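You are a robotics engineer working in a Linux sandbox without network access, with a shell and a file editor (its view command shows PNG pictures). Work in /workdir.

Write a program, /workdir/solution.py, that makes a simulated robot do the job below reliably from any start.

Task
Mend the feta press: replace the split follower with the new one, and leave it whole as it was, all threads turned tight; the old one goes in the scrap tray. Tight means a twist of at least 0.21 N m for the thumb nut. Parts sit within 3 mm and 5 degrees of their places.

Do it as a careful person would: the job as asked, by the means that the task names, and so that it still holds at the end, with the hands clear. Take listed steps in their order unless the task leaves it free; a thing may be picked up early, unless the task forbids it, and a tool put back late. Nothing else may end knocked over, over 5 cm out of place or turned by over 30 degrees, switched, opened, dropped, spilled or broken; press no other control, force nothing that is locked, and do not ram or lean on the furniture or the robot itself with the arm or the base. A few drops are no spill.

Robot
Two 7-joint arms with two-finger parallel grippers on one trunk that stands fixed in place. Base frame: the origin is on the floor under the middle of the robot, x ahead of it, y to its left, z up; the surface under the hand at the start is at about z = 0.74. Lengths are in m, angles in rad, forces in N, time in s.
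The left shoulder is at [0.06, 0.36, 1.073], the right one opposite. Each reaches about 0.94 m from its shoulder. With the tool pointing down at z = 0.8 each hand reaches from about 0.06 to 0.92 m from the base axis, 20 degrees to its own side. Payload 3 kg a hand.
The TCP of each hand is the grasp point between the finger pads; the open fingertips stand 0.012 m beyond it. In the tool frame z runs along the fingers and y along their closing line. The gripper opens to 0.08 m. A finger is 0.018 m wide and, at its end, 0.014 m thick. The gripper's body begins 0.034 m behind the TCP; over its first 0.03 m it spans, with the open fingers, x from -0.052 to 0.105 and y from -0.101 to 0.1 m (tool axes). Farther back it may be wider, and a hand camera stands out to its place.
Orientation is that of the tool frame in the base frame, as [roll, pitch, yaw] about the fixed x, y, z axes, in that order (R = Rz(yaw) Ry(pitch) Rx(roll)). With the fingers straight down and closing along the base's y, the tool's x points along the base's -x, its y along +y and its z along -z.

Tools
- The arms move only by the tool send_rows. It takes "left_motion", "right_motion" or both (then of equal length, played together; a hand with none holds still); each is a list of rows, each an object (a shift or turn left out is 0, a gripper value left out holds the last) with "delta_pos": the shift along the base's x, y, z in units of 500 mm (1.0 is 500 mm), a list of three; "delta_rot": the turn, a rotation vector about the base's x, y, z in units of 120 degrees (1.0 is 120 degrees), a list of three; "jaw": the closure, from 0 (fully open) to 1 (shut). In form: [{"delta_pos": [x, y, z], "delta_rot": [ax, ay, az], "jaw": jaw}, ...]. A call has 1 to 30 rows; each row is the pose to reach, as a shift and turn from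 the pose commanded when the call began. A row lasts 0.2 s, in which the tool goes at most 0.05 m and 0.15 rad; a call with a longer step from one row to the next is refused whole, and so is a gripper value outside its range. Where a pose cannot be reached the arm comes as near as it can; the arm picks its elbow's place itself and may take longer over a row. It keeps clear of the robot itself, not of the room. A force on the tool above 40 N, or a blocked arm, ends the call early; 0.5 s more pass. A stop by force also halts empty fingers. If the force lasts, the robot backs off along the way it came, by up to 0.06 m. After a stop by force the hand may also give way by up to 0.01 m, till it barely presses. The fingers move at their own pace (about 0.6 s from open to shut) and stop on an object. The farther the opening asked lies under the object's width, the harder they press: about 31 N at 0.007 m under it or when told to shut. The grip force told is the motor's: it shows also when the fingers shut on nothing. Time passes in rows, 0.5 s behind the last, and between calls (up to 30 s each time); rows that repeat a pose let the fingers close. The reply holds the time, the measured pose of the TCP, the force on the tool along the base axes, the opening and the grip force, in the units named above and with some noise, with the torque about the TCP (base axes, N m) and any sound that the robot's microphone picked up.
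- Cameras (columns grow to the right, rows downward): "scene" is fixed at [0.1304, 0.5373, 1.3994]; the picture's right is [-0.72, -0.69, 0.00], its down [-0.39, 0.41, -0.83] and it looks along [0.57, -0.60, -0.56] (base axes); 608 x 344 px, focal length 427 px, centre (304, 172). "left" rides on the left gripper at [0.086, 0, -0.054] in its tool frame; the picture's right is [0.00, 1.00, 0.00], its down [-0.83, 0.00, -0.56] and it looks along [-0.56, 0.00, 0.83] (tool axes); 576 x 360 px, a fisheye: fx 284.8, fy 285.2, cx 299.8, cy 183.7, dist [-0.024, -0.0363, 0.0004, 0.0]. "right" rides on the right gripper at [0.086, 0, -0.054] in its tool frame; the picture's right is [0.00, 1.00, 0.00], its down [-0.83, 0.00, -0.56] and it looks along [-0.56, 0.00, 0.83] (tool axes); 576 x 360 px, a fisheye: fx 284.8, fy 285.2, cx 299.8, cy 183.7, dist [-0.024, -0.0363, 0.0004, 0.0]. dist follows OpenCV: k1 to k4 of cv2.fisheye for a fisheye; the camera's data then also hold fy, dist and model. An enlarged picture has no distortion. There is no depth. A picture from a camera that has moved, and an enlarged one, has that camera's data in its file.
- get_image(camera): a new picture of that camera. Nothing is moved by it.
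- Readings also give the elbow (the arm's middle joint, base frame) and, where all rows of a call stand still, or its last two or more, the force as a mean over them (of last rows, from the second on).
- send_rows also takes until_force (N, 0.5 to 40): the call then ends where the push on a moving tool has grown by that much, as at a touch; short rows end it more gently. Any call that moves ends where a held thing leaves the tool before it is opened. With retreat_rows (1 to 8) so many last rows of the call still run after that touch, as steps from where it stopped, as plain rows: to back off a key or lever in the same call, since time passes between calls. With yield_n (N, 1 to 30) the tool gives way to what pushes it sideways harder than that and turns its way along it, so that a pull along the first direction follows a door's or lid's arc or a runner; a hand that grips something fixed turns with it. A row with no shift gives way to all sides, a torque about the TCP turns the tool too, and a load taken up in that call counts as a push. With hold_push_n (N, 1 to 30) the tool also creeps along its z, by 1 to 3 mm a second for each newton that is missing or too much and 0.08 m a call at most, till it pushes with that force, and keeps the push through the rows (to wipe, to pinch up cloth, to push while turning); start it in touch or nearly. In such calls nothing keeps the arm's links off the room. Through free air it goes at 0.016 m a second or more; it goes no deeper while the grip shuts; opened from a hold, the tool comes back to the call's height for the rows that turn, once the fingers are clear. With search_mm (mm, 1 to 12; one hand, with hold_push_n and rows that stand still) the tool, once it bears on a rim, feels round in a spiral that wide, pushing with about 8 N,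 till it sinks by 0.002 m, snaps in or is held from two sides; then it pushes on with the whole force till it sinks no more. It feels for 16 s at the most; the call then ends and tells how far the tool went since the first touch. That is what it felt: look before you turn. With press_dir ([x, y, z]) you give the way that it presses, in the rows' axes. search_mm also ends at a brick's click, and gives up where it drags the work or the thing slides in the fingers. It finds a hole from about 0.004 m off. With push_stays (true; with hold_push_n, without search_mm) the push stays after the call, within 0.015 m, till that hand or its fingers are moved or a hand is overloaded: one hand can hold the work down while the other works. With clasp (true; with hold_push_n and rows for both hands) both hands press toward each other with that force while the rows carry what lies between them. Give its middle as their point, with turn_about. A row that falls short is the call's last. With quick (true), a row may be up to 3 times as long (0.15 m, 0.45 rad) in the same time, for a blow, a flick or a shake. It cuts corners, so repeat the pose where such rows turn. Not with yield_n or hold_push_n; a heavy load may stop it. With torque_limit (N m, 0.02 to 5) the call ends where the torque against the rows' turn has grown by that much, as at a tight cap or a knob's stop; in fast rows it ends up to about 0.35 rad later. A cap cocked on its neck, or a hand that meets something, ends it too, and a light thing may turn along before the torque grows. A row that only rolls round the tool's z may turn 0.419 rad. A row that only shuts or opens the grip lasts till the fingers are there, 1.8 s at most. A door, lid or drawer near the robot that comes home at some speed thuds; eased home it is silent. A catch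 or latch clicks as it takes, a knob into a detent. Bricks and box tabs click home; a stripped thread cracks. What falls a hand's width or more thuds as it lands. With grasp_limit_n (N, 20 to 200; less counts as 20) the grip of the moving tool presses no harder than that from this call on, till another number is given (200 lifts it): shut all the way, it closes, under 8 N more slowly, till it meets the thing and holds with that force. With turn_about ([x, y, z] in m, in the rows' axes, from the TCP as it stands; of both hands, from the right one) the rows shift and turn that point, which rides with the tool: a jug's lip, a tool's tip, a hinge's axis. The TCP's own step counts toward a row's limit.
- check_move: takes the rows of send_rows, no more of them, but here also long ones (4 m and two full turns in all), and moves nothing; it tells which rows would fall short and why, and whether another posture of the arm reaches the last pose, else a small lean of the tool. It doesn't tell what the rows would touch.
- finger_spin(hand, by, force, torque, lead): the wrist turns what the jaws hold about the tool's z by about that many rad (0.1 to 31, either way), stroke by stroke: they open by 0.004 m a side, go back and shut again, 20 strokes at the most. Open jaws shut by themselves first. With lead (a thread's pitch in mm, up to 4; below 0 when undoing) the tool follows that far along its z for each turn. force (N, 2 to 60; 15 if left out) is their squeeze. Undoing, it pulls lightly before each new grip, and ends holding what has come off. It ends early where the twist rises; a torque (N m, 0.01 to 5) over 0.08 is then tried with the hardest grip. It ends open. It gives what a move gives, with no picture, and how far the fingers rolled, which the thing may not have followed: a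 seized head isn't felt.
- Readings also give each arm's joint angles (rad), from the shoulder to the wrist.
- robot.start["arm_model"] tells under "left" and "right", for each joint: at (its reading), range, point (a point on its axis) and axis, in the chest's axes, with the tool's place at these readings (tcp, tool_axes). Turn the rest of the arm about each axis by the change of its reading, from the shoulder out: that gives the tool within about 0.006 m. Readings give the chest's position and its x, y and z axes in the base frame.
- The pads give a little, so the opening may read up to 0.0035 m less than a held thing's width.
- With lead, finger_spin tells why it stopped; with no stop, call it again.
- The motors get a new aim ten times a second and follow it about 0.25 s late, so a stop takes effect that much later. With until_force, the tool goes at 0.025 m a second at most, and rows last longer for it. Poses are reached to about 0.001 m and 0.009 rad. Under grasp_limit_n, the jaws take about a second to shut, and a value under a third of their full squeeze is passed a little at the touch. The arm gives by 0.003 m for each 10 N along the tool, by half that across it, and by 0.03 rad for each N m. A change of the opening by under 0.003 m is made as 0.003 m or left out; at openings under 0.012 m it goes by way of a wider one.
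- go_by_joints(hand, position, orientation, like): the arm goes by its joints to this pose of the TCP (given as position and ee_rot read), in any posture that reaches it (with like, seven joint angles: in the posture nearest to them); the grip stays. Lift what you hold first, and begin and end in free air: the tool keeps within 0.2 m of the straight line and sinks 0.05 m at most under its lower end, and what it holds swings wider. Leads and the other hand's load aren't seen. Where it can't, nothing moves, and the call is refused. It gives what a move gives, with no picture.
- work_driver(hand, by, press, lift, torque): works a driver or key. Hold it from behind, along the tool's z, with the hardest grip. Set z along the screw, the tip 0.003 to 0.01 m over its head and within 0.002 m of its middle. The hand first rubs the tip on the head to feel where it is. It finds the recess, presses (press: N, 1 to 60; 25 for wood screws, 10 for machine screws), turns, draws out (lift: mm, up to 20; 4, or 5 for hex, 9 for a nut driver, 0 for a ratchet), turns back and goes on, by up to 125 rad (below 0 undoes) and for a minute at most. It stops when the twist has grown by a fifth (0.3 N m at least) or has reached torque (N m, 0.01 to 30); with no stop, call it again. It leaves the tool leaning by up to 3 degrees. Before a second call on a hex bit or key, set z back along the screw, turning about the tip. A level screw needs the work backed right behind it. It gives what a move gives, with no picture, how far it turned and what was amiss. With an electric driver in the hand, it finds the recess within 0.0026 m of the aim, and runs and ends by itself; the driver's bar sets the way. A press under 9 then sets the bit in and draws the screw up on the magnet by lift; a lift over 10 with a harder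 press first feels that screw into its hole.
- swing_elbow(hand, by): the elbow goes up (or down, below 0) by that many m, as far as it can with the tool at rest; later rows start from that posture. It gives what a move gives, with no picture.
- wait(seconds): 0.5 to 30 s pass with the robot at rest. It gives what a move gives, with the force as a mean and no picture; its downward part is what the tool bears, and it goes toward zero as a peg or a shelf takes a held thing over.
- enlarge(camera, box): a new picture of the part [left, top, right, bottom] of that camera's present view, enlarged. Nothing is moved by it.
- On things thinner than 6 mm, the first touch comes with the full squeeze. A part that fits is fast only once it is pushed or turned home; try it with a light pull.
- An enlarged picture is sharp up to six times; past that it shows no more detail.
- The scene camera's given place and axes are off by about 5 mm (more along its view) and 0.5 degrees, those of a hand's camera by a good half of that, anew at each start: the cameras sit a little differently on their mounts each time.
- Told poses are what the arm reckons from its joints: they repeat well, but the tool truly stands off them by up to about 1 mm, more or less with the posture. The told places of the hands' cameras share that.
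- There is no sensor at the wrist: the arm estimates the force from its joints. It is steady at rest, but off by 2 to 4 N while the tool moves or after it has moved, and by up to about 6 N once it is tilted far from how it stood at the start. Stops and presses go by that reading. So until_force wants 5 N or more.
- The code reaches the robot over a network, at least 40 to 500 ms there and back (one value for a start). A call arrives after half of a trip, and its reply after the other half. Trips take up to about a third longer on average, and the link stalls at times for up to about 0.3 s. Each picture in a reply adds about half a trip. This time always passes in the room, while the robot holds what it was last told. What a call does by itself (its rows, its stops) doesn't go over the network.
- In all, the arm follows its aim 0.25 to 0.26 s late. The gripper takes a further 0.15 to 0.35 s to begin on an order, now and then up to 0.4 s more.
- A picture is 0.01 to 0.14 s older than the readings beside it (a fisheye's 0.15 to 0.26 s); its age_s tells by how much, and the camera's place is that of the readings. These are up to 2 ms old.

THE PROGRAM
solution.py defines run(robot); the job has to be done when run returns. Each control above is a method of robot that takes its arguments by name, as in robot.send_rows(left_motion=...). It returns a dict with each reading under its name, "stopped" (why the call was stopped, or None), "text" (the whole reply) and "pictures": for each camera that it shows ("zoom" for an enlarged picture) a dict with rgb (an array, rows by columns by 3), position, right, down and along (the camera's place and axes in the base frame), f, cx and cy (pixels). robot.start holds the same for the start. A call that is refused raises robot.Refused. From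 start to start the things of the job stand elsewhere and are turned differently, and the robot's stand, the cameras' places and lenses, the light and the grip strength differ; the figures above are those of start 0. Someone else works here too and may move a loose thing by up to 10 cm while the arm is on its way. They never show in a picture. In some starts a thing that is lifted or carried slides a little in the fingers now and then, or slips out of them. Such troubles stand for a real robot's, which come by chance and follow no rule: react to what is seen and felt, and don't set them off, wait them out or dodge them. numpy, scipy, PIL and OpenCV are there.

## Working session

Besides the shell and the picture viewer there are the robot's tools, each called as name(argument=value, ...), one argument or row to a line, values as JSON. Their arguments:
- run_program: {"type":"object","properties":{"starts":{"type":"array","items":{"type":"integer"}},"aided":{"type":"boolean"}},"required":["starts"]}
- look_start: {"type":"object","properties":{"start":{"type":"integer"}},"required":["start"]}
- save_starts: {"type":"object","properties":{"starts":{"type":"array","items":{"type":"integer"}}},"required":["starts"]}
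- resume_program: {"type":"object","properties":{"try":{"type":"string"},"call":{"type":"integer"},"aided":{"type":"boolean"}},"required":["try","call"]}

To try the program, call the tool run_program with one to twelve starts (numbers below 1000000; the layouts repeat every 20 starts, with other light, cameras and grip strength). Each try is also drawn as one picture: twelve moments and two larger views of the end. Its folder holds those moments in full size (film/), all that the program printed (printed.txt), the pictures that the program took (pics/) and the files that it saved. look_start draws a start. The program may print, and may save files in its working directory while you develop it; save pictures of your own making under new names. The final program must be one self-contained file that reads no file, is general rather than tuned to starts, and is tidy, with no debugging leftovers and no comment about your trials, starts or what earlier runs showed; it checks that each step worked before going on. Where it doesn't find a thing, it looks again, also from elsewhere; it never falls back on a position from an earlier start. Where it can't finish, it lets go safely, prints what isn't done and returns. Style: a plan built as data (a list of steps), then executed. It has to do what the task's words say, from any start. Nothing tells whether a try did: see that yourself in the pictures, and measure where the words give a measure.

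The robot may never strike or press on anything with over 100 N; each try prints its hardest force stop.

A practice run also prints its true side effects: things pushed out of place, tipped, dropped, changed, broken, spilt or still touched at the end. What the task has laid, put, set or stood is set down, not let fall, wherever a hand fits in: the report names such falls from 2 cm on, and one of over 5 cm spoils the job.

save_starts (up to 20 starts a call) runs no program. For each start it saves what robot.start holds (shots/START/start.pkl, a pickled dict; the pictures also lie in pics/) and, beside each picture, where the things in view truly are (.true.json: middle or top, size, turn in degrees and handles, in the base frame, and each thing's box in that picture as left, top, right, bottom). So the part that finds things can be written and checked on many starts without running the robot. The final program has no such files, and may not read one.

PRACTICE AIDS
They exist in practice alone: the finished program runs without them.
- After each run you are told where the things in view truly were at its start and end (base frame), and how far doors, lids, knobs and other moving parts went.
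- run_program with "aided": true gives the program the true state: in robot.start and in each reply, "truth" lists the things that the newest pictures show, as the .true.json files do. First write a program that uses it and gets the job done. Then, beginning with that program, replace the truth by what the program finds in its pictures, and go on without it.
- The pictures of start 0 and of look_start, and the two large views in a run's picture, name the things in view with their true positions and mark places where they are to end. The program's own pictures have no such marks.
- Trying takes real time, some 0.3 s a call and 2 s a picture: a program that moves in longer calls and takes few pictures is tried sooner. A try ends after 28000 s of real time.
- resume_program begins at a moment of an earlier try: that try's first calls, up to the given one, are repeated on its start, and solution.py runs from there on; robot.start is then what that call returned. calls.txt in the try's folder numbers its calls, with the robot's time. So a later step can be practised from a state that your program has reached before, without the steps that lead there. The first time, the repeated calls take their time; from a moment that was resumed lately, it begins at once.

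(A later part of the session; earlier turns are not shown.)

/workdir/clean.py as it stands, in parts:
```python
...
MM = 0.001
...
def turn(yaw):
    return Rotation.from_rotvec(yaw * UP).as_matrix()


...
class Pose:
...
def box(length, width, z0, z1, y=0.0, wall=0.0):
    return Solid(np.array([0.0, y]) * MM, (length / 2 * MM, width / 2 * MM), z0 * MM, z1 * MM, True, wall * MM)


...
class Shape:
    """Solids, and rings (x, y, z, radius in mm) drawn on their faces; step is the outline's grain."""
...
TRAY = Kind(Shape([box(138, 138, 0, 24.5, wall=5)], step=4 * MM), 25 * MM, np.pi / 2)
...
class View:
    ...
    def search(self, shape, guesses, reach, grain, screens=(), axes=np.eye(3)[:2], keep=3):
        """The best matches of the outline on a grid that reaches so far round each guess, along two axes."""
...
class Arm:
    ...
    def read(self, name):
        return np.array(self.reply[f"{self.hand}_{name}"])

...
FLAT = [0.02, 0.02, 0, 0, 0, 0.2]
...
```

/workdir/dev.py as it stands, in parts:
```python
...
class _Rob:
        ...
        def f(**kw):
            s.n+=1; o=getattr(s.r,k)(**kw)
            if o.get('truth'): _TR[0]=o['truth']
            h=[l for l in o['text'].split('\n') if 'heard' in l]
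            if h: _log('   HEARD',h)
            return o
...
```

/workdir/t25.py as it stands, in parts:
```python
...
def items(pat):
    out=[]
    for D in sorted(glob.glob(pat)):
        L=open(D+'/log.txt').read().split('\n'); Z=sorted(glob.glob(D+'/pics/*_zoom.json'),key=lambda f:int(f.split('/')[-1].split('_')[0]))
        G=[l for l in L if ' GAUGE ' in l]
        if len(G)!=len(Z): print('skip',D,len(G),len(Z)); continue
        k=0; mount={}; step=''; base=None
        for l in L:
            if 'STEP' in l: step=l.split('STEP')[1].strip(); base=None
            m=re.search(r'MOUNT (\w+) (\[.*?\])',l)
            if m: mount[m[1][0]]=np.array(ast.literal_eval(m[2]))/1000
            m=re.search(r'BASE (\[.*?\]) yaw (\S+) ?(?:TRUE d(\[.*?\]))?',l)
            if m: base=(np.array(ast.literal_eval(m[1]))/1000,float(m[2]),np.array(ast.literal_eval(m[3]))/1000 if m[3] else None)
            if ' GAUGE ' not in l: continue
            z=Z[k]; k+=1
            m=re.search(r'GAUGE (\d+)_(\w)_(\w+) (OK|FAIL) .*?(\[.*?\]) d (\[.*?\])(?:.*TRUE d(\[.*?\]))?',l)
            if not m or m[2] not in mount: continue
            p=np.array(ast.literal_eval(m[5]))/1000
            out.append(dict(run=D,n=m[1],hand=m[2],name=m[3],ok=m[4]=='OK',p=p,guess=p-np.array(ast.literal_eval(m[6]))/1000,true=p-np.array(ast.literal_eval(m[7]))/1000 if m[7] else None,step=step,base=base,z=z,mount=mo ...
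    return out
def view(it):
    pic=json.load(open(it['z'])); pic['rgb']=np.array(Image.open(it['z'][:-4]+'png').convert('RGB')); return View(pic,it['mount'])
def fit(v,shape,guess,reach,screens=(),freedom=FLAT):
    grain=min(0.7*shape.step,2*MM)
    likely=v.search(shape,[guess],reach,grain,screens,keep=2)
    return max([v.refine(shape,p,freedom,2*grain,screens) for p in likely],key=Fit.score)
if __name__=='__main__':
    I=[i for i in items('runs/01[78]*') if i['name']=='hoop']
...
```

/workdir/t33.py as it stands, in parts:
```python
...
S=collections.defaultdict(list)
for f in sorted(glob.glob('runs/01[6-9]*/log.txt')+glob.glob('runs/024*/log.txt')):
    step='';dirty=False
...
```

```bash
cd /workdir && n=$(grep -n "DROP crossbar" runs/024_start139/log.txt | head -1 | cut -d: -f1); sed -n "$n,+22p" runs/024_start139/log.txt | cut -c1-190; echo; n=$(grep -n "DROP left spacer" runs/024_start142/log.txt | head -1 | cut -d: -f1); sed -n "$n,+60p" runs/024_start142/log.txt | cut -c1-190; echo; grep -n "left spacer was not found" -A45 runs/024_start137/log.txt | head -75 | cut -c1-190
```

```text
 832.3 DROP crossbar [655.1, -74.2, 956.2]
 834.0   #385 r n0 o39 [654.9, -73.9, 956.2] y1.50 e [-0.7, -0.1, -0.4] F [-1.3, -0.2, -0.2] Tz 0.21 w39.2 j7 -0.66 
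 837.2 TROUBLE Trouble('the crossbar has slipped from the right hand') 
 837.2 STEP recover
 840.3   #389 r n0 o43 [654.9, -73.9, 956.1] y1.50 e [-0.7, -0.1, -0.5] F [-1.3, -0.1, -0.1] Tz 0.22 w42.6 j7 -0.66 
 843.8   #390 r n12  [650.4, -73.7, 962.9] y0.00 e [-0.7, 0.3, -0.1] F [-1.0, -1.9, -2.3] Tz 0.1 w42.6 j7 0.71 
 843.8  GAUGE 102_r_crossbar FAIL 0.16/0.08 w0.25 [664.1, -72.9, 859.8] d [12.9, 1.1, 0.8] yaw -7.7 tilt 0.2  TRUE d[12.1, 1.1, -42.2] tilt 37
 847.2   #392 r n3 o80 [593.7, -73.9, 1013.9] y0.00 e [-0.2, -0.0, -1.1] F [-0.6, -0.2, -0.8] Tz 0.11 w79.6 j7 0.69 
 847.2  GAUGE 104_r_crossbar OK 0.84/0.23 w0.27 [644.7, -74.4, 917.0] d [12.4, 15.1, -10.1] yaw 175.3 tilt 133.7  TRUE d[-1.5, -1.2, 1.5] tilt 37
 847.2  GAUGE 105_r_crossbar FAIL 0.41/0.22 w0.26 [586.1, -42.4, 847.9] d [-0.9, 1.5, 3.5] yaw -4.8 tilt 16.8  TRUE d[-67.8, 33.0, -54.5] tilt 37
 847.2  SEEK 103_r_seek_crossbar False  cpu 21.0
 874.1   #396 r n13 o80 [655.4, -134.3, 1014.7] y1.60 e [-0.3, -0.5, -0.3] F [-1.0, -0.8, -1.6] Tz 0.14 w79.6 j7 -0.91 
 874.1  GAUGE 107_r_crossbar OK 0.56/0.34 w0.26 [666.4, -98.6, 930.6] d [-0.3, -0.0, 0.8] yaw -99.7 tilt 89.5  TRUE d[6.4, -24.0, 20.6] tilt 37
 874.1  GAUGE 108_r_crossbar FAIL 0.40/0.34 w0.27 [627.5, -177.5, 793.7] d [-0.5, 0.3, 0.0] yaw 92.8 tilt 82.5  TRUE d[-23.8, -95.6, -115.3] tilt 37
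 874.1  GAUGE 109_r_crossbar FAIL 0.26/0.12 w0.16 [774.8, -110.3, 764.9] d [-3.7, 0.1, 0.2] yaw 162.0 tilt 93.8  TRUE d[130.4, -33.8, -145.6] tilt 37
 874.1  SEEK 106_r_seek_crossbar False  cpu 19.1
 901.1   #401 r n19 o80 [616.4, -26.7, 1014.9] y-0.90 e [-0.2, 0.2, -0.1] F [-1.9, -1.7, -1.3] Tz 0.17 w79.6 j7 1.61 
 901.1  GAUGE 111_r_crossbar OK 0.61/0.36 w0.25 [602.6, -68.5, 795.0] d [-0.4, 0.1, 7.5] yaw -11.6 tilt 96.6  TRUE d[-57.4, 6.2, -115.9] tilt 37
 901.1  GAUGE 112_r_crossbar OK 0.54/0.32 w0.26 [582.2, -66.2, 833.4] d [1.4, -0.3, -7.8] yaw -11.7 tilt 83.3  TRUE d[-61.9, 7.2, -75.7] tilt 37
 901.1  GAUGE 113_r_crossbar FAIL 0.43/0.23 w0.24 [762.1, -90.6, 759.8] d [2.0, -1.4, 0.1] yaw -177.2 tilt 117.5  TRUE d[117.2, -17.4, -153.9] tilt 37
 901.1  GAUGE 114_r_crossbar FAIL 0.46/0.25 w0.24 [708.5, -83.5, 837.7] d [4.3, -1.7, -2.1] yaw -177.9 tilt 125.3  TRUE d[63.0, -9.7, -77.0] tilt 37
 901.1  SEEK 110_r_seek_crossbar False  cpu 19.9
 929.9   #407 r n22 o80 [693.1, -70.5, 1014.3] y2.16 e [0.5, -0.0, -0.7] F [-1.7, -1.1, -1.7] Tz 0.1 w79.6 j7 -1.37 

 749.2 DROP left spacer [697.6, 100.6, 957.7]
 751.2   #349 l n0 o28 [697.6, 100.5, 957.7] y0.00 e [-0.1, -0.5, 0.0] F [-0.5, -0.9, -0.7] Tz -0.07 w28.0 j7 0.48 
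 754.0 TROUBLE Trouble('the left spacer has slipped from the left hand') 
 754.0 STEP recover
 757.0   #353 l n0 o43 [697.6, 100.5, 957.7] y0.00 e [-0.1, -0.5, 0.0] F [-0.6, -0.8, -0.7] Tz -0.07 w43.4 j7 0.48 
 758.2   #354 l n2  [697.7, 102.1, 962.6] y0.00 e [0.0, -0.2, -0.4] F [-2.9, 0.0, -0.9] Tz -0.07 w43.4 j7 0.48 
 758.2  GAUGE 103_l_left_spacer FAIL 0.13/0.06 w0.04 [703.5, 100.2, 873.9] d [5.8, -2.1, -1.1] yaw -4.4 tilt 0.2  TRUE d[6.5, 2.2, -28.1] tilt 27
 760.8   #356 l n3 o80 [639.1, 100.7, 1015.2] y0.00 e [0.3, -0.0, 0.2] F [-1.5, 0.8, -2.1] Tz 0.04 w80.1 j7 0.49 
 760.8  SEEK 104_l_seek_left_spacer False  cpu 4.8
 769.8   #358 l n13 o80 [700.6, 160.1, 1014.9] y-1.60 e [0.1, -0.6, -0.1] F [-0.9, 0.0, -1.0] Tz 0.01 w80.1 j7 -1.15 
 769.8  GAUGE 106_l_left_spacer FAIL 0.47/0.24 w0.00 [690.8, 67.7, 886.0] d [-10.1, -1.9, 11.0] yaw 143.1 tilt 90.9  TRUE d[3.7, -29.2, -26.2] tilt 27
 769.8  GAUGE 107_l_left_spacer FAIL 0.45/0.21 w0.00 [710.7, 70.7, 886.0] d [9.8, 1.1, 11.0] yaw -139.6 tilt 89.4  TRUE d[3.7, -28.6, -25.8] tilt 27
 769.8  SEEK 105_l_seek_left_spacer False  cpu 5.0
 781.0   #362 l n19 o80 [661.6, 53.0, 1014.3] y0.90 e [0.1, -0.7, -0.7] F [-1.6, 0.4, 0.9] Tz 0.0 w80.1 j7 1.42 
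 781.0  GAUGE 109_l_left_spacer FAIL 0.26/0.15 w0.00 [712.5, 109.2, 875.0] d [-1.3, -1.0, -0.0] yaw -4.6 tilt 0.4  TRUE d[15.5, 11.3, -27.0] tilt 27
 781.0  GAUGE 110_l_left_spacer FAIL 0.27/0.19 w0.00 [785.0, 203.1, 749.0] d [-5.8, 4.0, -0.0] yaw -4.4 tilt 0.3  TRUE d[88.0, 105.1, -153.0] tilt 27
 781.0  GAUGE 111_l_left_spacer FAIL 0.28/0.15 w0.01 [787.8, 205.9, 760.1] d [-5.7, -12.6, 11.1] yaw -136.3 tilt 90.0  TRUE d[100.8, 108.7, -151.9] tilt 27
 781.0  SEEK 108_l_seek_left_spacer False  cpu 5.6
 793.9   #367 l n22 o80 [737.6, 97.4, 1014.6] y-2.16 e [0.1, 0.1, -0.4] F [-1.9, -1.1, -0.9] Tz -0.02 w80.1 j7 -1.60 
 796.1   #368 l n7  [758.5, 109.1, 1014.6] y-3.00 e [0.3, -0.1, -0.4] F [-1.4, 0.3, -0.9] Tz 0.11 w80.1 j7 -2.43 
 796.1  SEEK 112_l_seek_left_spacer False  cpu 4.2
 806.4   #370 l n23 o80 [638.6, 260.5, 1015.4] y0.00 e [-0.2, -0.2, 0.4] F [-0.9, -1.1, -0.8] Tz -0.06 w80.1 j7 0.22 
 806.4  GAUGE 114_l_left_spacer FAIL 0.41/0.07 w0.04 [830.6, -161.5, 751.0] d [12.3, 18.6, 11.0] yaw -137.6 tilt 89.9  TRUE d[125.5, -265.3, -161.0] tilt 27
 806.4  SEEK 113_l_seek_left_spacer False  cpu 7.3
 817.7   #373 l n9 o80 [638.7, -59.4, 1014.6] y0.00 e [-0.1, -0.1, -0.4] F [-0.3, -0.3, -1.2] Tz 0.19 w80.1 j7 0.77 
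 817.7  GAUGE 116_l_left_spacer FAIL 0.36/0.25 w0.14 [648.4, 108.6, 780.0] d [11.3, -0.9, 11.0] yaw 172.6 tilt 88.5  TRUE d[-58.5, 11.5, -131.7] tilt 27
 817.7  GAUGE 117_l_left_spacer FAIL 0.34/0.14 w0.12 [649.4, 108.7, 780.0] d [11.5, -0.5, 11.0] yaw -17.2 tilt 90.9  TRUE d[-57.5, 11.7, -132.2] tilt 27
 817.7  GAUGE 118_l_left_spacer FAIL 0.39/0.20 w0.03 [684.2, -51.4, 886.0] d [5.3, 2.9, 11.0] yaw -116.6 tilt 89.4  TRUE d[-13.2, -159.4, -25.9] tilt 27
 817.7  GAUGE 119_l_left_spacer FAIL 0.40/0.19 w0.12 [684.1, -51.4, 885.9] d [5.1, 3.0, 10.9] yaw -114.3 tilt 89.5  TRUE d[-13.3, -159.4, -26.0] tilt 27
 817.7  GAUGE 120_l_left_spacer FAIL 0.30/0.20 w0.05 [709.1, 114.2, 885.9] d [-5.5, -3.4, 10.9] yaw -142.7 tilt 90.2  TRUE d[19.4, 23.1, -26.1] tilt 27
 817.7  GAUGE 121_l_left_spacer FAIL 0.31/0.21 w0.05 [723.8, 127.8, 885.9] d [8.3, 10.0, 10.9] yaw -149.5 tilt 89.8  TRUE d[19.4, 23.1, -26.1] tilt 27
 817.7  SEEK 115_l_seek_left_spacer False  cpu 8.5
 833.4   #381 l n13 o80 [540.8, 160.5, 1014.9] y-1.60 e [0.3, -0.2, -0.1] F [-0.2, -1.6, -0.7] Tz 0.03 w80.1 j7 -1.22 
 833.4  GAUGE 123_l_left_spacer FAIL 0.33/0.19 w0.03 [860.2, -7.8, 751.0] d [-6.5, -12.0, 11.0] yaw -111.0 tilt 90.7  TRUE d[166.9, -96.5, -161.1] tilt 27
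 833.4  GAUGE 124_l_left_spacer FAIL 0.32/0.18 w0.03 [866.9, 11.5, 751.0] d [0.2, 7.3, 11.0] yaw -113.7 tilt 89.6  TRUE d[166.1, -95.7, -160.9] tilt 27
 833.4  GAUGE 125_l_left_spacer FAIL 0.27/0.19 w0.16 [694.3, 108.8, 886.0] d [-12.0, -4.4, 11.0] yaw 22.4 tilt 89.6  TRUE d[-0.8, 20.7, -26.0] tilt 27
 833.4  GAUGE 126_l_left_spacer FAIL 0.21/0.17 w0.15 [700.3, 117.9, 875.0] d [-6.0, 4.6, -0.0] yaw -45.2 tilt 0.4  TRUE d[3.2, 19.8, -27.0] tilt 27
 833.4  SEEK 122_l_seek_left_spacer False  cpu 8.5
 846.6   #387 l n6 o80 [540.8, 320.5, 1015.4] y-1.60 e [0.3, -0.2, 0.4] F [0.6, -0.6, -1.0] Tz -0.03 w80.1 j7 -1.56 
 846.6  GAUGE 128_l_left_spacer OK 0.55/0.31 w-0.04 [564.6, 308.9, 760.0] d [10.5, -0.8, 11.0] yaw -177.2 tilt 89.9  TRUE d[-142.4, 210.5, -152.0] tilt 27
 846.6  SEEK 127_l_seek_left_spacer True [564.6, 308.9, 760.0] cpu 5.9
 854.9   #390 l n3  [555.8, 338.1, 962.2] y-1.60 e [0.3, -0.4, -0.8] F [-0.3, -1.0, -0.7] Tz 0.24 w80.1 j7 -1.55 
 854.9  GAUGE 129_l_left_spacer FAIL 0.45/0.26 w-0.04 [565.6, 309.3, 760.0] d [11.0, 0.8, 11.0] yaw -177.9 tilt 88.5  TRUE d[-141.4, 211.0, -151.7] tilt 27
 858.9   #392 l n10 o80 [540.5, 0.4, 1014.3] y-1.60 e [-0.0, -0.3, -0.7] F [-0.7, -0.2, -0.2] Tz 0.1 w80.1 j7 -0.82 
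 858.9  GAUGE 131_l_left_spacer FAIL 0.42/0.25 w0.03 [866.9, -89.5, 751.0] d [18.0, 1.7, 11.0] yaw -107.6 tilt 89.4  TRUE d[166.4, -196.8, -160.9] tilt 27
 858.9  GAUGE 132_l_left_spacer FAIL 0.38/0.05 w0.16 [654.3, -53.9, 886.0] d [-21.9, 8.5, 11.0] yaw -127.8 tilt 90.2  TRUE d[-35.9, -144.6, -26.0] tilt 27
 858.9  SEEK 130_l_seek_left_spacer False  cpu 7.1
 871.2   #396 l n13 o80 [781.4, 106.8, 1013.7] y0.00 e [-0.4, 0.1, -1.3] F [-2.2, -0.5, -0.5] Tz 0.12 w80.1 j7 0.42 
 871.2  GAUGE 134_l_left_spacer OK 0.63/0.21 w0.03 [917.9, 82.2, 751.0] d [4.1, 10.1, 11.0] yaw -99.1 tilt 89.8  TRUE d[220.6, -25.8, -161.0] tilt 27
 871.2  GAUGE 135_l_left_spacer OK 0.53/0.30 w0.03 [910.8, 61.3, 751.0] d [-8.6, -10.6, 11.0] yaw -94.9 tilt 90.5  TRUE d[215.8, -26.9, -161.1] tilt 27
 871.2  SEEK 133_l_seek_left_spacer True [914.8, 80.8, 750.9] cpu 7.9
 882.1   #400 l n3  [781.7, 106.5, 962.6] y0.00 e [-0.1, -0.0, -0.4] F [-1.3, 0.1, -0.1] Tz 0.17 w80.1 j7 0.43 
 882.1  GAUGE 136_l_left_spacer OK 0.54/0.21 w0.03 [922.0, 61.3, 751.1] d [9.2, -9.8, 11.1] yaw 96.0 tilt 89.8  TRUE d[224.8, -26.7, -160.9] tilt 27
 885.6   #402 l n6 o80 [798.4, 260.5, 1014.9] y0.00 e [-0.4, -0.2, -0.1] F [-1.0, -1.5, -0.8] Tz 0.07 w80.1 j7 0.21 
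 885.6  GAUGE 138_l_left_spacer OK 0.51/0.36 w0.03 [919.2, 173.6, 750.9] d [4.6, 9.9, 10.9] yaw -112.5 tilt 89.9  TRUE d[218.6, 66.3, -161.0] tilt 27
 885.6  SEEK 137_l_seek_left_spacer True [919.2, 173.6, 750.9] cpu 6.5
 894.8   #405 l n4  [804.3, 183.3, 962.7] y0.00 e [-0.1, -0.2, -0.3] F [-0.5, -0.3, -0.7] Tz 0.02 w80.1 j7 0.32 
 894.8  GAUGE 139_l_left_spacer OK 0.75/0.20 w0.03 [923.3, 164.7, 750.9] d [7.7, 0.4, 10.9] yaw 89.3 tilt 89.5  TRUE d[226.4, 76.7, -161.0] tilt 27
 898.4   #407 l n7 o80 [725.4, -17.9, 1015.0] y0.00 e [0.1, -0.3, -0.0] F [-0.3, 0.3, -0.1] Tz 0.13 w80.1 j7 0.60 
 898.4  GAUGE 141_l_left_spacer OK 0.62/0.31 w0.03 [873.2, -91.6, 751.0] d [-2.5, 14.4, 11.0] yaw -102.7 tilt 89.1  TRUE d[175.2, -199.6, -160.8] tilt 27
 898.4  SEEK 140_l_seek_left_spacer True [873.2, -91.6, 751.0] cpu 7.7

380: 594.9 TROUBLE Trouble('the left spacer was not found') 
381- 594.9 STEP recover
382- 600.7   #381 l n19  [631.6, 150.3, 963.0] y0.00 e [0.2, 0.6, -0.0] F [0.9, 0.6, -2.2] Tz -0.16 w80.0 j7 0.50 
383- 600.7  GAUGE 122_l_left_spacer FAIL 0.23/0.09 w0.25 [628.4, 157.9, 877.1] d [-3.0, 8.2, 2.1] yaw -14.0 tilt 0.4  TRUE d[218.3, 237.9, 137.1] tilt 0
384- 602.3   #383 l n3 o80 [571.4, 150.0, 1015.4] y0.00 e [0.0, 0.3, 0.4] F [0.7, 1.1, 0.0] Tz -0.02 w80.0 j7 0.43 
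385- 602.3  GAUGE 124_l_left_spacer OK 0.60/0.28 w0.07 [777.4, 53.8, 751.0] d [7.6, 9.5, 11.0] yaw -103.5 tilt 88.3  TRUE d[366.2, 123.9, 1.3] tilt 0
386- 602.3  SEEK 123_l_seek_left_spacer True [777.4, 53.8, 751.0] cpu 5.5
387- 609.9   #386 l n7  [746.7, 43.8, 962.7] y0.00 e [0.5, -0.1, -0.3] F [1.1, 1.4, -1.1] Tz -0.1 w80.0 j7 0.59 
388- 609.9  GAUGE 125_l_left_spacer FAIL 0.45/0.31 w0.06 [774.4, 35.9, 751.0] d [-1.8, -8.0, 11.0] yaw -79.0 tilt 90.0  TRUE d[364.2, 125.9, 1.0] tilt 0
389- 613.9   #388 l n13 o80 [633.0, 209.8, 1014.9] y-1.60 e [-0.1, 0.1, -0.1] F [1.8, 1.1, -0.7] Tz -0.1 w80.0 j7 -1.15 
390- 613.9  GAUGE 127_l_left_spacer OK 0.51/0.34 w0.27 [575.1, -14.2, 875.2] d [-1.1, 0.5, 0.2] yaw 172.2 tilt 0.7  TRUE d[165.1, 66.0, 135.2] tilt 0
391- 613.9  SEEK 126_l_seek_left_spacer True [575.1, -14.2, 875.2] cpu 5.7
392- 621.9   #391 l n7  [576.1, 15.7, 963.1] y-1.60 e [0.1, -0.2, 0.1] F [1.7, -0.1, -0.8] Tz -0.22 w80.0 j7 -0.73 
393- 621.9  GAUGE 128_l_left_spacer FAIL 0.36/0.11 w0.27 [579.4, -2.8, 886.0] d [4.3, 11.3, 11.0] yaw 15.3 tilt 89.7  TRUE d[178.8, 80.8, 136.1] tilt 0
394- 626.9   #393 l n19 o80 [594.0, 102.8, 1014.8] y0.90 e [-0.1, 0.1, -0.2] F [1.5, 2.2, -1.1] Tz -0.08 w80.0 j7 1.43 
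395- 626.9  GAUGE 130_l_left_spacer FAIL 0.39/0.25 w0.22 [632.3, 149.5, 886.0] d [10.6, -2.9, 11.0] yaw 163.2 tilt 89.5  TRUE d[212.6, 231.8, 136.1] tilt 0
396- 626.9  GAUGE 131_l_left_spacer FAIL 0.45/0.32 w0.24 [590.1, 165.9, 780.0] d [9.5, -1.6, 11.0] yaw -4.8 tilt 90.5  TRUE d[170.5, 248.5, 29.9] tilt 0
397- 626.9  GAUGE 132_l_left_spacer OK 0.60/0.18 w0.07 [777.9, 161.7, 751.0] d [11.2, -3.1, 11.0] yaw 106.0 tilt 88.2  TRUE d[364.7, 251.1, 1.3] tilt 0
398- 626.9  GAUGE 133_l_left_spacer OK 0.60/0.18 w0.08 [778.1, 161.8, 751.0] d [12.3, -2.9, 11.0] yaw 106.4 tilt 88.0  TRUE d[364.8, 251.2, 1.3] tilt 0
399- 626.9  GAUGE 134_l_left_spacer FAIL 0.46/0.32 w0.24 [590.1, 165.9, 780.0] d [9.4, -1.6, 11.0] yaw -5.4 tilt 90.6  TRUE d[170.5, 248.5, 29.9] tilt 0
400- 626.9  GAUGE 135_l_left_spacer FAIL 0.35/0.24 w-0.03 [568.6, 246.1, 764.0] d [-10.5, 2.1, 11.0] yaw 7.1 tilt 89.1  TRUE d[168.6, 326.2, 14.2] tilt 0
401- 626.9  GAUGE 136_l_left_spacer FAIL 0.35/0.23 w-0.03 [568.6, 246.0, 764.0] d [-10.5, 2.1, 11.0] yaw 8.3 tilt 89.1  TRUE d[168.6, 326.2, 14.2] tilt 0
402- 626.9  GAUGE 137_l_left_spacer FAIL 0.36/0.08 w0.26 [599.1, 7.6, 886.0] d [2.6, 10.6, 11.0] yaw -127.2 tilt 89.8  TRUE d[184.6, 78.7, 136.0] tilt 0
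403- 626.9  GAUGE 138_l_left_spacer FAIL 0.28/0.17 w0.27 [594.0, -4.6, 886.0] d [-2.5, -1.8, 11.0] yaw 169.2 tilt 89.2  TRUE d[174.3, 77.8, 136.2] tilt 0
404- 626.9  SEEK 129_l_seek_left_spacer False  cpu 10.2
405- 642.9   #404 l n22 o80 [670.8, 146.6, 1014.8] y-2.16 e [0.7, 0.3, -0.2] F [-0.3, 0.9, -1.2] Tz 0.07 w80.0 j7 -1.57 
406- 644.9   #405 l n7  [690.9, 158.5, 1015.1] y-3.00 e [0.1, 0.3, 0.1] F [-0.4, -0.2, -1.2] Tz -0.06 w80.0 j7 -2.36 
407- 644.9  GAUGE 140_l_left_spacer FAIL 0.43/0.08 w0.20 [642.1, 175.7, 885.9] d [-0.5, 10.5, 10.9] yaw 97.2 tilt 91.3  TRUE d[233.0, 245.8, 135.7] tilt 0
408- 644.9  GAUGE 141_l_left_spacer OK 0.71/0.33 w0.23 [591.7, 168.4, 780.0] d [-3.1, -10.1, 11.0] yaw -109.4 tilt 91.6  TRUE d[183.9, 258.2, 29.7] tilt 0
409- 644.9  SEEK 139_l_seek_left_spacer True [591.7, 168.4, 780.0] cpu 6.0
410- 652.4   #409 l n4  [623.4, 182.2, 962.9] y-3.00 e [-0.2, -0.2, -0.1] F [-0.2, 2.0, 1.7] Tz -0.03 w80.0 j7 -2.34 
411- 652.4  GAUGE 142_l_left_spacer FAIL 0.38/0.21 w0.24 [593.1, 187.3, 780.0] d [-0.8, 9.1, 11.0] yaw 176.8 tilt 90.0  TRUE d[180.6, 257.6, 30.0] tilt 0
412- 658.2   #411 l n23 o80 [571.3, 309.8, 1014.6] y0.00 e [-0.1, 0.1, -0.4] F [1.4, 1.0, -1.1] Tz 0.01 w80.0 j7 0.07 
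413- 658.2  GAUGE 144_l_left_spacer FAIL 0.31/0.08 w0.31 [796.7, -40.3, 751.0] d [6.8, -8.8, 11.0] yaw 54.9 tilt 89.9  TRUE d[395.7, 44.1, 1.0] tilt 0
414- 658.2  GAUGE 145_l_left_spacer OK 0.67/0.33 w0.06 [772.8, 255.7, 751.0] d [11.3, -1.0, 11.0] yaw -98.3 tilt 87.9  TRUE d[361.9, 325.7, 1.4] tilt 0
415- 658.2  SEEK 143_l_seek_left_spacer True [772.8, 255.7, 751.0] cpu 7.5
416- 667.8   #415 l n6  [741.6, 246.1, 963.0] y0.00 e [-0.3, 0.4, -0.0] F [-0.7, 0.8, -1.1] Tz -0.02 w80.0 j7 0.42 
417- 667.8  GAUGE 146_l_left_spacer OK 0.52/0.32 w0.06 [770.1, 258.3, 751.0] d [-1.9, 12.6, 11.0] yaw 91.0 tilt 90.6  TRUE d[360.4, 328.3, 0.9] tilt 0
418- 674.0   #417 l n3 o42 [761.8, 248.7, 954.7] y0.00 e [0.2, 0.4, -0.3] F [1.1, 1.9, -0.9] Tz 0.05 w42.0 j7 0.48 
419- 679.1   #418 l n22  [761.4, 248.4, 847.4] y0.00 e [-0.2, 0.1, 0.2] F [0.7, 1.4, -2.1] Tz 0.06 w42.0 j7 0.56 
420- 681.9   #419 l n11  [761.9, 248.2, 798.1] y0.00 e [0.3, -0.1, -0.1] F [0.1, 1.0, -0.6] Tz -0.01 w42.0 j7 0.60 
421- 681.9  GAUGE 147_l_left_spacer OK 0.51/0.29 w0.08 [764.8, 247.6, 751.1] d [-5.8, 9.3, 0.3] yaw 97.1 tilt 87.6  TRUE d[353.8, 337.6, 1.6] tilt 0
422- 687.6   #421 l n6  [754.1, 248.1, 837.2] y0.00 e [0.4, -0.2, -0.2] F [1.0, 2.3, -1.6] Tz -0.09 w42.0 j7 0.58 
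423- 689.0   #422 l n4  [753.7, 248.4, 955.5] y0.00 e [0.0, 0.1, 0.5] F [1.0, 0.3, -1.0] Tz -0.18 w42.0 j7 0.49 
424- 690.2   #423 l n2 o42 [755.3, 257.2, 955.1] y0.00 e [0.3, -0.4, 0.1] F [0.2, 0.6, -1.4] Tz 0.04 w42.0 j7 0.48 
425- 695.1   #424 l n22  [755.6, 257.8, 847.5] y0.00 e [0.6, 0.2, 0.3] F [1.4, 1.8, -1.5] Tz 0.02 w42.0 j7 0.56 
--
703:1190.1 TROUBLE Trouble('the left spacer was not found') 
704-1190.1 STEP recover
705-1202.5 TROUBLE Trouble('given up') 
706-1202.5 STEP recover
707-1203.5 TROUBLE Trouble('given up') 
708-1203.5 STEP recover
709-1204.6 TROUBLE Trouble('given up') 
710-1204.6 STEP recover
711-1205.6 TROUBLE Trouble('given up') 
712-1205.6 STEP recover
713-1206.7 TROUBLE Trouble('given up') 
714-1206.7 STEP give_up
715-1211.1   #705 l n19  [420.9, 460.5, 1049.8] y0.00 e [0.9, 0.5, -0.2] F [0.9, 0.4, -1.1] Tz 0.07 w80.0 j7 -0.85 
```

```bash
cd /workdir && cat > t34.py <<'E'
import re,glob,ast,json,pickle,sys,numpy as np
from PIL import Image
from clean import *
from t25 import view,fit
def items(pats):
    out=[]
    for D in sorted(sum([glob.glob(p) for p in pats],[])):
        L=open(D+'/log.txt').read().split('\n'); Z=sorted(glob.glob(D+'/pics/*_zoom.json'),key=lambda f:int(f.split('/')[-1].split('_')[0]))
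        k=0; mount={'l':np.zeros(6),'r':np.zeros(6)}; step=''
        for l in L:
            if 'STEP' in l: step=l.split('STEP')[1].strip()
            m=re.search(r'MOUNT (\w+) (\[.*?\])',l)
            if m: mount[m[1][0]]=np.array(ast.literal_eval(m[2]))/1000
            if ' GAUGE ' not in l: continue
            if 'nothing' in l: break
            if k>=len(Z): break
            z=Z[k]; k+=1
            m=re.search(r'GAUGE (\d+)_(\w)_(\w+) (OK|FAIL) ([\d.]+).*?(\[.*?\]) d (\[.*?\]) yaw (\S+)(?:.*TRUE d(\[.*?\]))?',l)
            p=np.array(ast.literal_eval(m[6]))/1000
            out.append(dict(run=D,n=m[1],hand=m[2],name=m[3],ok=m[4]=='OK',sup=float(m[5]),p=p,yaw=np.radians(float(m[8])),true=p-np.array(ast.literal_eval(m[9]))/1000 if m[9] else None,step=step,z=z,mount=mount[m[2]]))
    return out
if __name__=='__main__':
    I=[i for i in items(['runs/01[6-9]*','runs/024*']) if i['name']=='scrap_tray' and i['n']=='006']
    print(len(I)); V=[view(i) for i in I]
    def b(s,z0,z1,drawn=True,wall=0): return replace(box(s,s,z0,z1,wall=wall),drawn=drawn)
    def test(name,sh,freedom=FLAT):
        S=np.array([(f.support,f.all_round) for i,v in zip(I,V) for f in [fit(v,sh,Pose(i['p'],turn(i['yaw'])),0.008,freedom=freedom)]])
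        print(name,'min %.2f p10 %.2f med %.2f | %.2f %.2f'%(S[:,0].min(),np.percentile(S[:,0],10),np.median(S[:,0]),S[:,1].min(),np.median(S[:,1])),flush=True)
    test('old',TRAY.shape)
    test('old free z',TRAY.shape,[.02,.02,.004,0,0,.2])
    for s,z0,z1 in [(137,0,24.5),(138,0,23),(138,2,24),(138,2,23),(139,2,23),(137,1,23.5),(140,2,22)]: test(str((s,z0,z1)),Shape([b(s,z0,z1,wall=5)],step=4*MM))
    test('inner',Shape([b(138,0,24.5,wall=5),b(132,24,24.6)],step=4*MM))
E
python3 t34.py
```

```text
58
old min 0.49 p10 0.56 med 0.66 | 0.24 0.39
old free z min 0.51 p10 0.61 med 0.73 | 0.29 0.51
(137, 0, 24.5) min 0.48 p10 0.56 med 0.64 | 0.22 0.40
(138, 0, 23) min 0.55 p10 0.63 med 0.72 | 0.27 0.43
(138, 2, 24) min 0.53 p10 0.63 med 0.74 | 0.27 0.43
(138, 2, 23) min 0.50 p10 0.59 med 0.73 | 0.27 0.42
(139, 2, 23) min 0.48 p10 0.57 med 0.71 | 0.25 0.42
(137, 1, 23.5) min 0.54 p10 0.58 med 0.71 | 0.26 0.48
(140, 2, 22) min 0.47 p10 0.52 med 0.69 | 0.24 0.44
inner min 0.50 p10 0.53 med 0.69 | 0.24 0.42
```

```bash
cd /workdir && cat > t35.py <<'E'
import glob,re,collections,ast,numpy as np
S=collections.defaultdict(list)
for f in sorted(glob.glob('runs/01[679]*/log.txt')+glob.glob('runs/024*/log.txt')):
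    step=''; L=open(f).read().split('\n')
    for k,l in enumerate(L):
        if ' STEP ' in l: step=l.split('STEP')[1].split()[0]
        m=re.search(r'GAUGE (\d+)_._(\w+) (OK) ([\d.]+)/([\d.]+) w(\S+).*TRUE d(\[.*?\])',l)
        if m and step=='recover' and 'grip' not in l:
            nxt=[x for x in L[k+1:k+14] if 'GAUGE' not in x][:1]
            ctx='seek' if nxt and 'SEEK' in nxt[0] else 'verify' if any('SEEK' in x and 'True' in x for x in L[max(0,k-4):k]) else 'other'
            d=np.linalg.norm(ast.literal_eval(m[7]))
            S[(m[2].split('_')[-1],ctx,d<12)].append((round(float(m[4])+float(m[5]),2),float(m[5])))
for k,v in sorted(S.items()):
    v=sorted(v); print(k,len(v),v[:12] if k[2] else v[-14:])
E
python3 t35.py; grep -h -A4 "STEP recover" runs/01[679]*/log.txt runs/024*/log.txt | grep "follower" | grep "GAUGE" | cut -c1-170 | sort -k5 | head -40
```

```text
('crossbar', 'other', np.False_) 4 [(1.16, 0.41), (1.69, 0.74), (1.69, 0.76), (1.76, 0.81)]
('crossbar', 'other', np.True_) 199 [(1.1, 0.44), (1.19, 0.38), (1.2, 0.4), (1.21, 0.44), (1.26, 0.5), (1.27, 0.49), (1.3, 0.57), (1.31, 0.59), (1.32, 0.5), (1.34, 0.51), (1.35, 0.6), (1.37, 0.57)]
('crossbar', 'seek', np.False_) 56 [(0.97, 0.36), (0.98, 0.37), (0.99, 0.17), (0.99, 0.38), (1.02, 0.23), (1.03, 0.19), (1.03, 0.23), (1.03, 0.42), (1.14, 0.44), (1.14, 0.44), (1.17, 0.38), (1.19, 0.37), (1.32, 0.5), (1.73, 0.78)]
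('crossbar', 'seek', np.True_) 45 [(1.07, 0.23), (1.31, 0.5), (1.44, 0.67), (1.46, 0.52), (1.49, 0.59), (1.6, 0.66), (1.67, 0.75), (1.67, 0.78), (1.68, 0.74), (1.68, 0.75), (1.68, 0.75), (1.68, 0.75)]
('crossbar', 'verify', np.False_) 2 [(0.85, 0.17), (1.73, 0.77)]
('crossbar', 'verify', np.True_) 45 [(1.08, 0.28), (1.57, 0.64), (1.61, 0.71), (1.63, 0.69), (1.64, 0.74), (1.65, 0.73), (1.65, 0.73), (1.65, 0.74), (1.66, 0.74), (1.66, 0.74), (1.67, 0.75), (1.67, 0.75)]
('follower', 'other', np.False_) 8 [(1.36, 0.52), (1.51, 0.67), (1.51, 0.69), (1.55, 0.71), (1.59, 0.74), (1.61, 0.74), (1.63, 0.75), (1.68, 0.8)]
('follower', 'other', np.True_) 58 [(0.85, 0.29), (0.85, 0.3), (0.86, 0.34), (0.87, 0.33), (0.89, 0.38), (0.9, 0.35), (0.92, 0.26), (0.94, 0.34), (0.97, 0.33), (1.0, 0.35), (1.0, 0.4), (1.03, 0.36)]
('follower', 'seek', np.False_) 61 [(0.86, 0.29), (0.86, 0.29), (0.87, 0.29), (0.87, 0.3), (0.89, 0.34), (0.89, 0.34), (0.9, 0.35), (0.93, 0.33), (0.95, 0.44), (0.96, 0.44), (1.16, 0.45), (1.37, 0.58), (1.54, 0.66), (1.67, 0.78)]
('follower', 'seek', np.True_) 12 [(0.94, 0.32), (1.02, 0.43), (1.37, 0.6), (1.39, 0.58), (1.48, 0.65), (1.49, 0.68), (1.54, 0.71), (1.56, 0.72), (1.57, 0.74), (1.58, 0.74), (1.58, 0.75), (1.63, 0.77)]
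('follower', 'verify', np.False_) 5 [(0.68, 0.17), (1.38, 0.6), (1.47, 0.6), (1.52, 0.71), (1.58, 0.7)]
('follower', 'verify', np.True_) 13 [(0.95, 0.36), (1.05, 0.43), (1.11, 0.4), (1.38, 0.57), (1.38, 0.61), (1.42, 0.62), (1.5, 0.68), (1.55, 0.74), (1.56, 0.72), (1.56, 0.73), (1.56, 0.74), (1.6, 0.74)]
('nut', 'other', np.True_) 194 [(0.96, 0.33), (1.06, 0.39), (1.07, 0.43), (1.11, 0.41), (1.12, 0.42), (1.13, 0.45), (1.14, 0.44), (1.14, 0.52), (1.17, 0.54), (1.18, 0.51), (1.18, 0.52), (1.18, 0.52)]
('nut', 'seek', np.False_) 48 [(0.77, 0.21), (0.79, 0.1), (0.81, 0.1), (0.81, 0.24), (0.83, 0.23), (0.84, 0.17), (0.85, 0.04), (0.85, 0.16), (0.93, 0.12), (0.99, 0.12), (0.99, 0.23), (1.03, 0.31), (1.04, 0.27), (1.06, 0.24)]
('nut', 'seek', np.True_) 126 [(0.83, 0.32), (0.88, 0.33), (0.89, 0.35), (1.08, 0.48), (1.12, 0.43), (1.12, 0.48), (1.13, 0.43), (1.16, 0.43), (1.16, 0.53), (1.21, 0.55), (1.24, 0.56), (1.28, 0.57)]
('nut', 'verify', np.True_) 119 [(0.69, 0.15), (1.0, 0.41), (1.01, 0.33), (1.07, 0.43), (1.12, 0.51), (1.15, 0.52), (1.19, 0.5), (1.19, 0.52), (1.19, 0.52), (1.22, 0.55), (1.24, 0.49), (1.24, 0.53)]
('press', 'seek', np.True_) 1 [(1.36, 0.61)]
('spacer', 'other', np.False_) 10 [(0.58, 0.01), (0.8, 0.29), (0.83, 0.3), (0.85, 0.32), (0.88, 0.32), (0.89, 0.34), (0.94, 0.35), (0.95, 0.31), (1.1, 0.23), (1.85, 0.89)]
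('spacer', 'other', np.True_) 134 [(0.96, 0.29), (0.99, 0.32), (1.01, 0.36), (1.05, 0.38), (1.05, 0.44), (1.06, 0.26), (1.06, 0.34), (1.06, 0.4), (1.07, 0.4), (1.1, 0.48), (1.12, 0.38), (1.12, 0.39)]
('spacer', 'seek', np.False_) 173 [(1.0, 0.37), (1.0, 0.4), (1.01, 0.34), (1.01, 0.38), (1.02, 0.38), (1.03, 0.2), (1.04, 0.33), (1.04, 0.38), (1.05, 0.33), (1.05, 0.38), (1.09, 0.31), (1.09, 0.34), (1.12, 0.39), (1.16, 0.38)]
('spacer', 'seek', np.True_) 51 [(0.94, 0.29), (0.97, 0.39), (1.07, 0.5), (1.08, 0.5), (1.1, 0.51), (1.14, 0.44), (1.15, 0.51), (1.17, 0.52), (1.21, 0.49), (1.23, 0.48), (1.25, 0.55), (1.27, 0.54)]
('spacer', 'verify', np.False_) 65 [(1.08, 0.36), (1.08, 0.36), (1.08, 0.36), (1.08, 0.36), (1.09, 0.36), (1.09, 0.36), (1.09, 0.36), (1.09, 0.36), (1.09, 0.36), (1.09, 0.37), (1.09, 0.37), (1.1, 0.37), (1.1, 0.37), (1.11, 0.37)]
('spacer', 'verify', np.True_) 51 [(1.05, 0.48), (1.06, 0.48), (1.08, 0.43), (1.08, 0.5), (1.1, 0.52), (1.11, 0.5), (1.13, 0.46), (1.21, 0.52), (1.22, 0.54), (1.23, 0.55), (1.24, 0.48), (1.25, 0.53)]
 628.0  GAUGE 097_r_new_follower FAIL 0.12/0.08 w0.09 [603.2, -22.3, 769.0] d [-3.3, 1.0, 0.0] yaw 5.1 tilt 0.0  TRUE d[-162.8, 300.7, 38.0] tilt 107
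 588.3  GAUGE 091_l_split_follower FAIL 0.15/0.09 w0.09 [618.2, 68.3, 769.0] d [12.8, 1.6, 0.0] yaw -2.6 tilt 0.0  TRUE d[16.2, 13.3, -15.0] tilt 34
 599.8  GAUGE 093_r_new_follower FAIL 0.16/0.10 w0.03 [603.9, -49.4, 769.0] d [-2.1, 2.6, 0.0] yaw 19.8 tilt 0.0  TRUE d[9.9, 116.6, 3.0] tilt 92
1112.8  GAUGE 332_l_split_follower FAIL 0.18/0.14 w0.03 [598.2, -12.1, 812.6] d [-22.4, -39.6, 43.6] yaw 63.5 tilt 89.0  TRUE d[-172.6, -44.9, 38.4] tilt 121
 953.2  GAUGE 149_r_new_follower FAIL 0.20/0.12 w0.05 [643.7, 51.6, 769.0] d [-7.6, 2.6, 0.0] yaw -10.0 tilt 0.0  TRUE d[-132.3, 192.6, 38.0] tilt 123
 482.6  GAUGE 085_l_split_follower FAIL 0.21/0.12 w0.03 [599.8, 46.3, 812.4] d [-21.1, 18.6, 43.4] yaw -49.2 tilt 89.7  TRUE d[-158.0, -60.2, 37.7] tilt 121
 612.1  GAUGE 085_r_new_follower FAIL 0.21/0.12 w0.05 [643.6, 51.9, 769.0] d [-7.7, 2.9, 0.0] yaw -10.0 tilt 0.0  TRUE d[-132.4, 192.9, 38.0] tilt 123
1784.0  GAUGE 308_r_new_follower FAIL 0.21/0.13 w0.05 [643.6, 51.8, 769.0] d [-7.8, 2.8, 0.0] yaw -10.0 tilt 0.0  TRUE d[-132.4, 192.8, 38.0] tilt 123
 956.6  GAUGE 268_l_split_follower FAIL 0.21/0.14 w0.04 [622.1, 26.3, 812.5] d [-21.9, 28.3, 43.5] yaw 126.6 tilt 91.5  TRUE d[-146.0, -87.5, 36.4] tilt 121
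1611.1  GAUGE 276_r_new_follower FAIL 0.21/0.14 w0.05 [643.4, 51.5, 769.0] d [-7.9, 2.5, 0.0] yaw -10.0 tilt 0.0  TRUE d[-132.6, 192.5, 38.0] tilt 123
1280.3  GAUGE 212_r_new_follower FAIL 0.22/0.14 w0.05 [643.6, 51.5, 769.0] d [-7.7, 2.6, 0.0] yaw -10.0 tilt 0.0  TRUE d[-132.4, 192.5, 38.0] tilt 123
1115.1  GAUGE 179_r_new_follower FAIL 0.22/0.14 w0.05 [644.0, 51.7, 769.0] d [-7.4, 2.7, 0.0] yaw -10.0 tilt 0.0  TRUE d[-132.0, 192.7, 38.0] tilt 123
 781.4  GAUGE 117_r_new_follower FAIL 0.23/0.16 w0.05 [643.6, 51.6, 769.0] d [-7.7, 2.6, 0.0] yaw -10.0 tilt 0.0  TRUE d[-132.4, 192.6, 38.0] tilt 123
 482.6  GAUGE 086_l_split_follower FAIL 0.24/0.10 w0.03 [605.5, 49.9, 812.5] d [-28.0, 39.3, 43.5] yaw 108.2 tilt 90.5  TRUE d[-167.8, -66.2, 37.1] tilt 121
1426.1  GAUGE 464_l_split_follower FAIL 0.24/0.18 w0.15 [812.3, 78.2, 783.4] d [-3.0, -51.7, 43.4] yaw 71.8 tilt 89.6  TRUE d[39.6, 46.2, 8.7] tilt 121
1426.1  GAUGE 463_l_split_follower FAIL 0.25/0.18 w0.04 [620.8, 16.9, 812.5] d [-23.2, 17.4, 43.5] yaw 119.0 tilt 90.7  TRUE d[-138.2, -90.6, 36.9] tilt 121
 799.3  GAUGE 207_l_split_follower FAIL 0.26/0.13 w0.03 [609.9, 21.0, 768.9] d [-5.7, -9.5, -0.1] yaw 34.7 tilt 0.9  TRUE d[-179.7, -53.3, 38.9] tilt 121
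1444.8  GAUGE 246_r_new_follower FAIL 0.26/0.14 w0.05 [645.0, 52.4, 769.0] d [-6.3, 3.5, 0.0] yaw -10.0 tilt 0.0  TRUE d[-131.0, 193.4, 38.0] tilt 123
 641.9  GAUGE 150_l_split_follower FAIL 0.28/0.18 w0.15 [798.8, 99.3, 783.5] d [-15.5, -28.0, 43.5] yaw 85.1 tilt 89.2  TRUE d[11.6, 70.2, 9.1] tilt 121
 956.6  GAUGE 269_l_split_follower FAIL 0.30/0.11 w0.03 [615.9, 21.6, 769.0] d [2.8, -6.8, 0.0] yaw 112.8 tilt 0.7  TRUE d[-173.4, -51.9, 39.0] tilt 121
1112.8  GAUGE 333_l_split_follower FAIL 0.30/0.13 w0.04 [616.7, 22.1, 769.0] d [9.5, 2.8, 0.0] yaw 156.7 tilt 1.3  TRUE d[-173.3, -51.6, 39.0] tilt 121
 641.9  GAUGE 149_l_split_follower FAIL 0.30/0.14 w0.04 [616.3, 21.4, 769.0] d [0.6, -8.2, 0.0] yaw 34.4 tilt 1.2  TRUE d[-173.2, -51.8, 39.0] tilt 121
1259.9  GAUGE 397_l_split_follower FAIL 0.31/0.13 w0.04 [615.8, 21.9, 769.0] d [-0.9, -8.5, 0.0] yaw 34.5 tilt 0.6  TRUE d[-173.2, -51.6, 39.0] tilt 121
1584.7  GAUGE 525_l_split_follower FAIL 0.34/0.19 w0.15 [793.3, 101.7, 783.6] d [-14.2, -36.5, 43.6] yaw 62.1 tilt 89.9  TRUE d[7.7, 72.6, 8.6] tilt 121
 726.2  GAUGE 114_r_split_follower FAIL 0.44/0.25 w0.18 [599.0, -49.8, 769.0] d [3.1, -1.8, 0.0] yaw -14.6 tilt 0.0  TRUE d[-0.0, 0.2, 0.0] tilt 0
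1259.9  GAUGE 396_l_split_follower FAIL 0.49/0.09 w-0.02 [519.4, 99.7, 812.5] d [-35.5, 12.9, 43.5] yaw 179.5 tilt 92.7  TRUE d[-224.6, 25.3, 35.3] tilt 121
1584.7  GAUGE 524_l_split_follower OK 0.50/0.12 w-0.02 [519.3, 100.7, 812.5] d [-35.5, 13.2, 43.5] yaw 179.3 tilt 92.8  TRUE d[-224.8, 26.4, 35.3] tilt 121
 766.1  GAUGE 114_l_split_follower OK 0.52/0.34 w0.13 [618.7, 11.0, 769.0] d [-4.5, -1.2, 0.0] yaw 15.8 tilt 0.0  TRUE d[-1.3, -0.0, 0.0] tilt 0
 611.8  GAUGE 096_l_split_follower OK 0.55/0.30 w0.13 [688.9, 24.1, 769.0] d [-4.2, -2.5, 0.0] yaw -4.7 tilt 0.0  TRUE d[-0.1, -0.9, 0.0] tilt 0
 974.2  GAUGE 134_r_split_follower OK 0.56/0.29 w0.13 [594.0, -76.4, 769.0] d [-4.1, -2.1, 0.0] yaw 3.0 tilt 0.0  TRUE d[-2.0, -1.4, 0.0] tilt 0
 636.5  GAUGE 090_r_split_follower OK 0.60/0.40 w0.07 [601.8, -53.6, 769.0] d [0.7, 0.9, 0.0] yaw 4.5 tilt 0.0  TRUE d[0.8, 1.4, 0.0] tilt 0
 505.4  GAUGE 088_l_split_follower OK 0.62/0.43 w0.11 [548.8, 134.9, 769.0] d [-0.4, -2.2, 0.0] yaw 0.9 tilt 0.0  TRUE d[-0.2, -0.1, 0.0] tilt 0
 850.4  GAUGE 113_r_split_follower OK 0.65/0.35 w0.11 [605.8, -51.5, 769.0] d [1.6, 0.8, 0.0] yaw 4.5 tilt 0.0  TRUE d[0.8, 0.5, 0.0] tilt 0
 799.3  GAUGE 206_l_split_follower OK 0.67/0.09 w0.13 [492.2, 96.4, 812.5] d [-62.5, 9.8, 43.5] yaw 179.3 tilt 92.7  TRUE d[-251.9, 22.0, 35.4] tilt 121
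 630.7  GAUGE 099_l_split_follower OK 0.67/0.36 w0.11 [604.5, 162.2, 769.0] d [0.0, 2.5, 0.0] yaw 9.0 tilt 0.0  TRUE d[-0.5, 0.2, 0.0] tilt 0
 519.0  GAUGE 089_l_split_follower OK 0.71/0.36 w0.13 [623.1, 15.7, 769.0] d [-3.5, 0.0, 0.0] yaw 15.6 tilt 0.0  TRUE d[0.1, 0.7, 0.0] tilt 0
1088.4  GAUGE 156_r_new_follower OK 0.72/0.53 w0.23 [594.0, -75.6, 769.0] d [-1.1, -0.3, 0.0] yaw 5.3 tilt 0.0  TRUE d[-1.0, -0.6, 0.0] tilt 0
 517.2  GAUGE 092_r_new_follower OK 0.77/0.60 w0.16 [573.1, -157.4, 748.4] d [0.9, 0.4, -0.6] yaw -1.9 tilt 0.2  TRUE d[0.1, -1.3, -0.6] tilt 0
 634.5  GAUGE 097_l_split_follower OK 0.81/0.58 w0.11 [684.7, 256.0, 752.4] d [0.8, 0.9, -0.6] yaw 46.2 tilt 0.1  TRUE d[0.8, -0.0, -0.6] tilt 0
 541.6  GAUGE 094_r_new_follower OK 0.81/0.68 w0.22 [624.7, -217.8, 747.7] d [0.8, 1.7, 0.5] yaw -1.4 tilt 0.1  TRUE d[0.8, 0.2, -1.3] tilt 0
```

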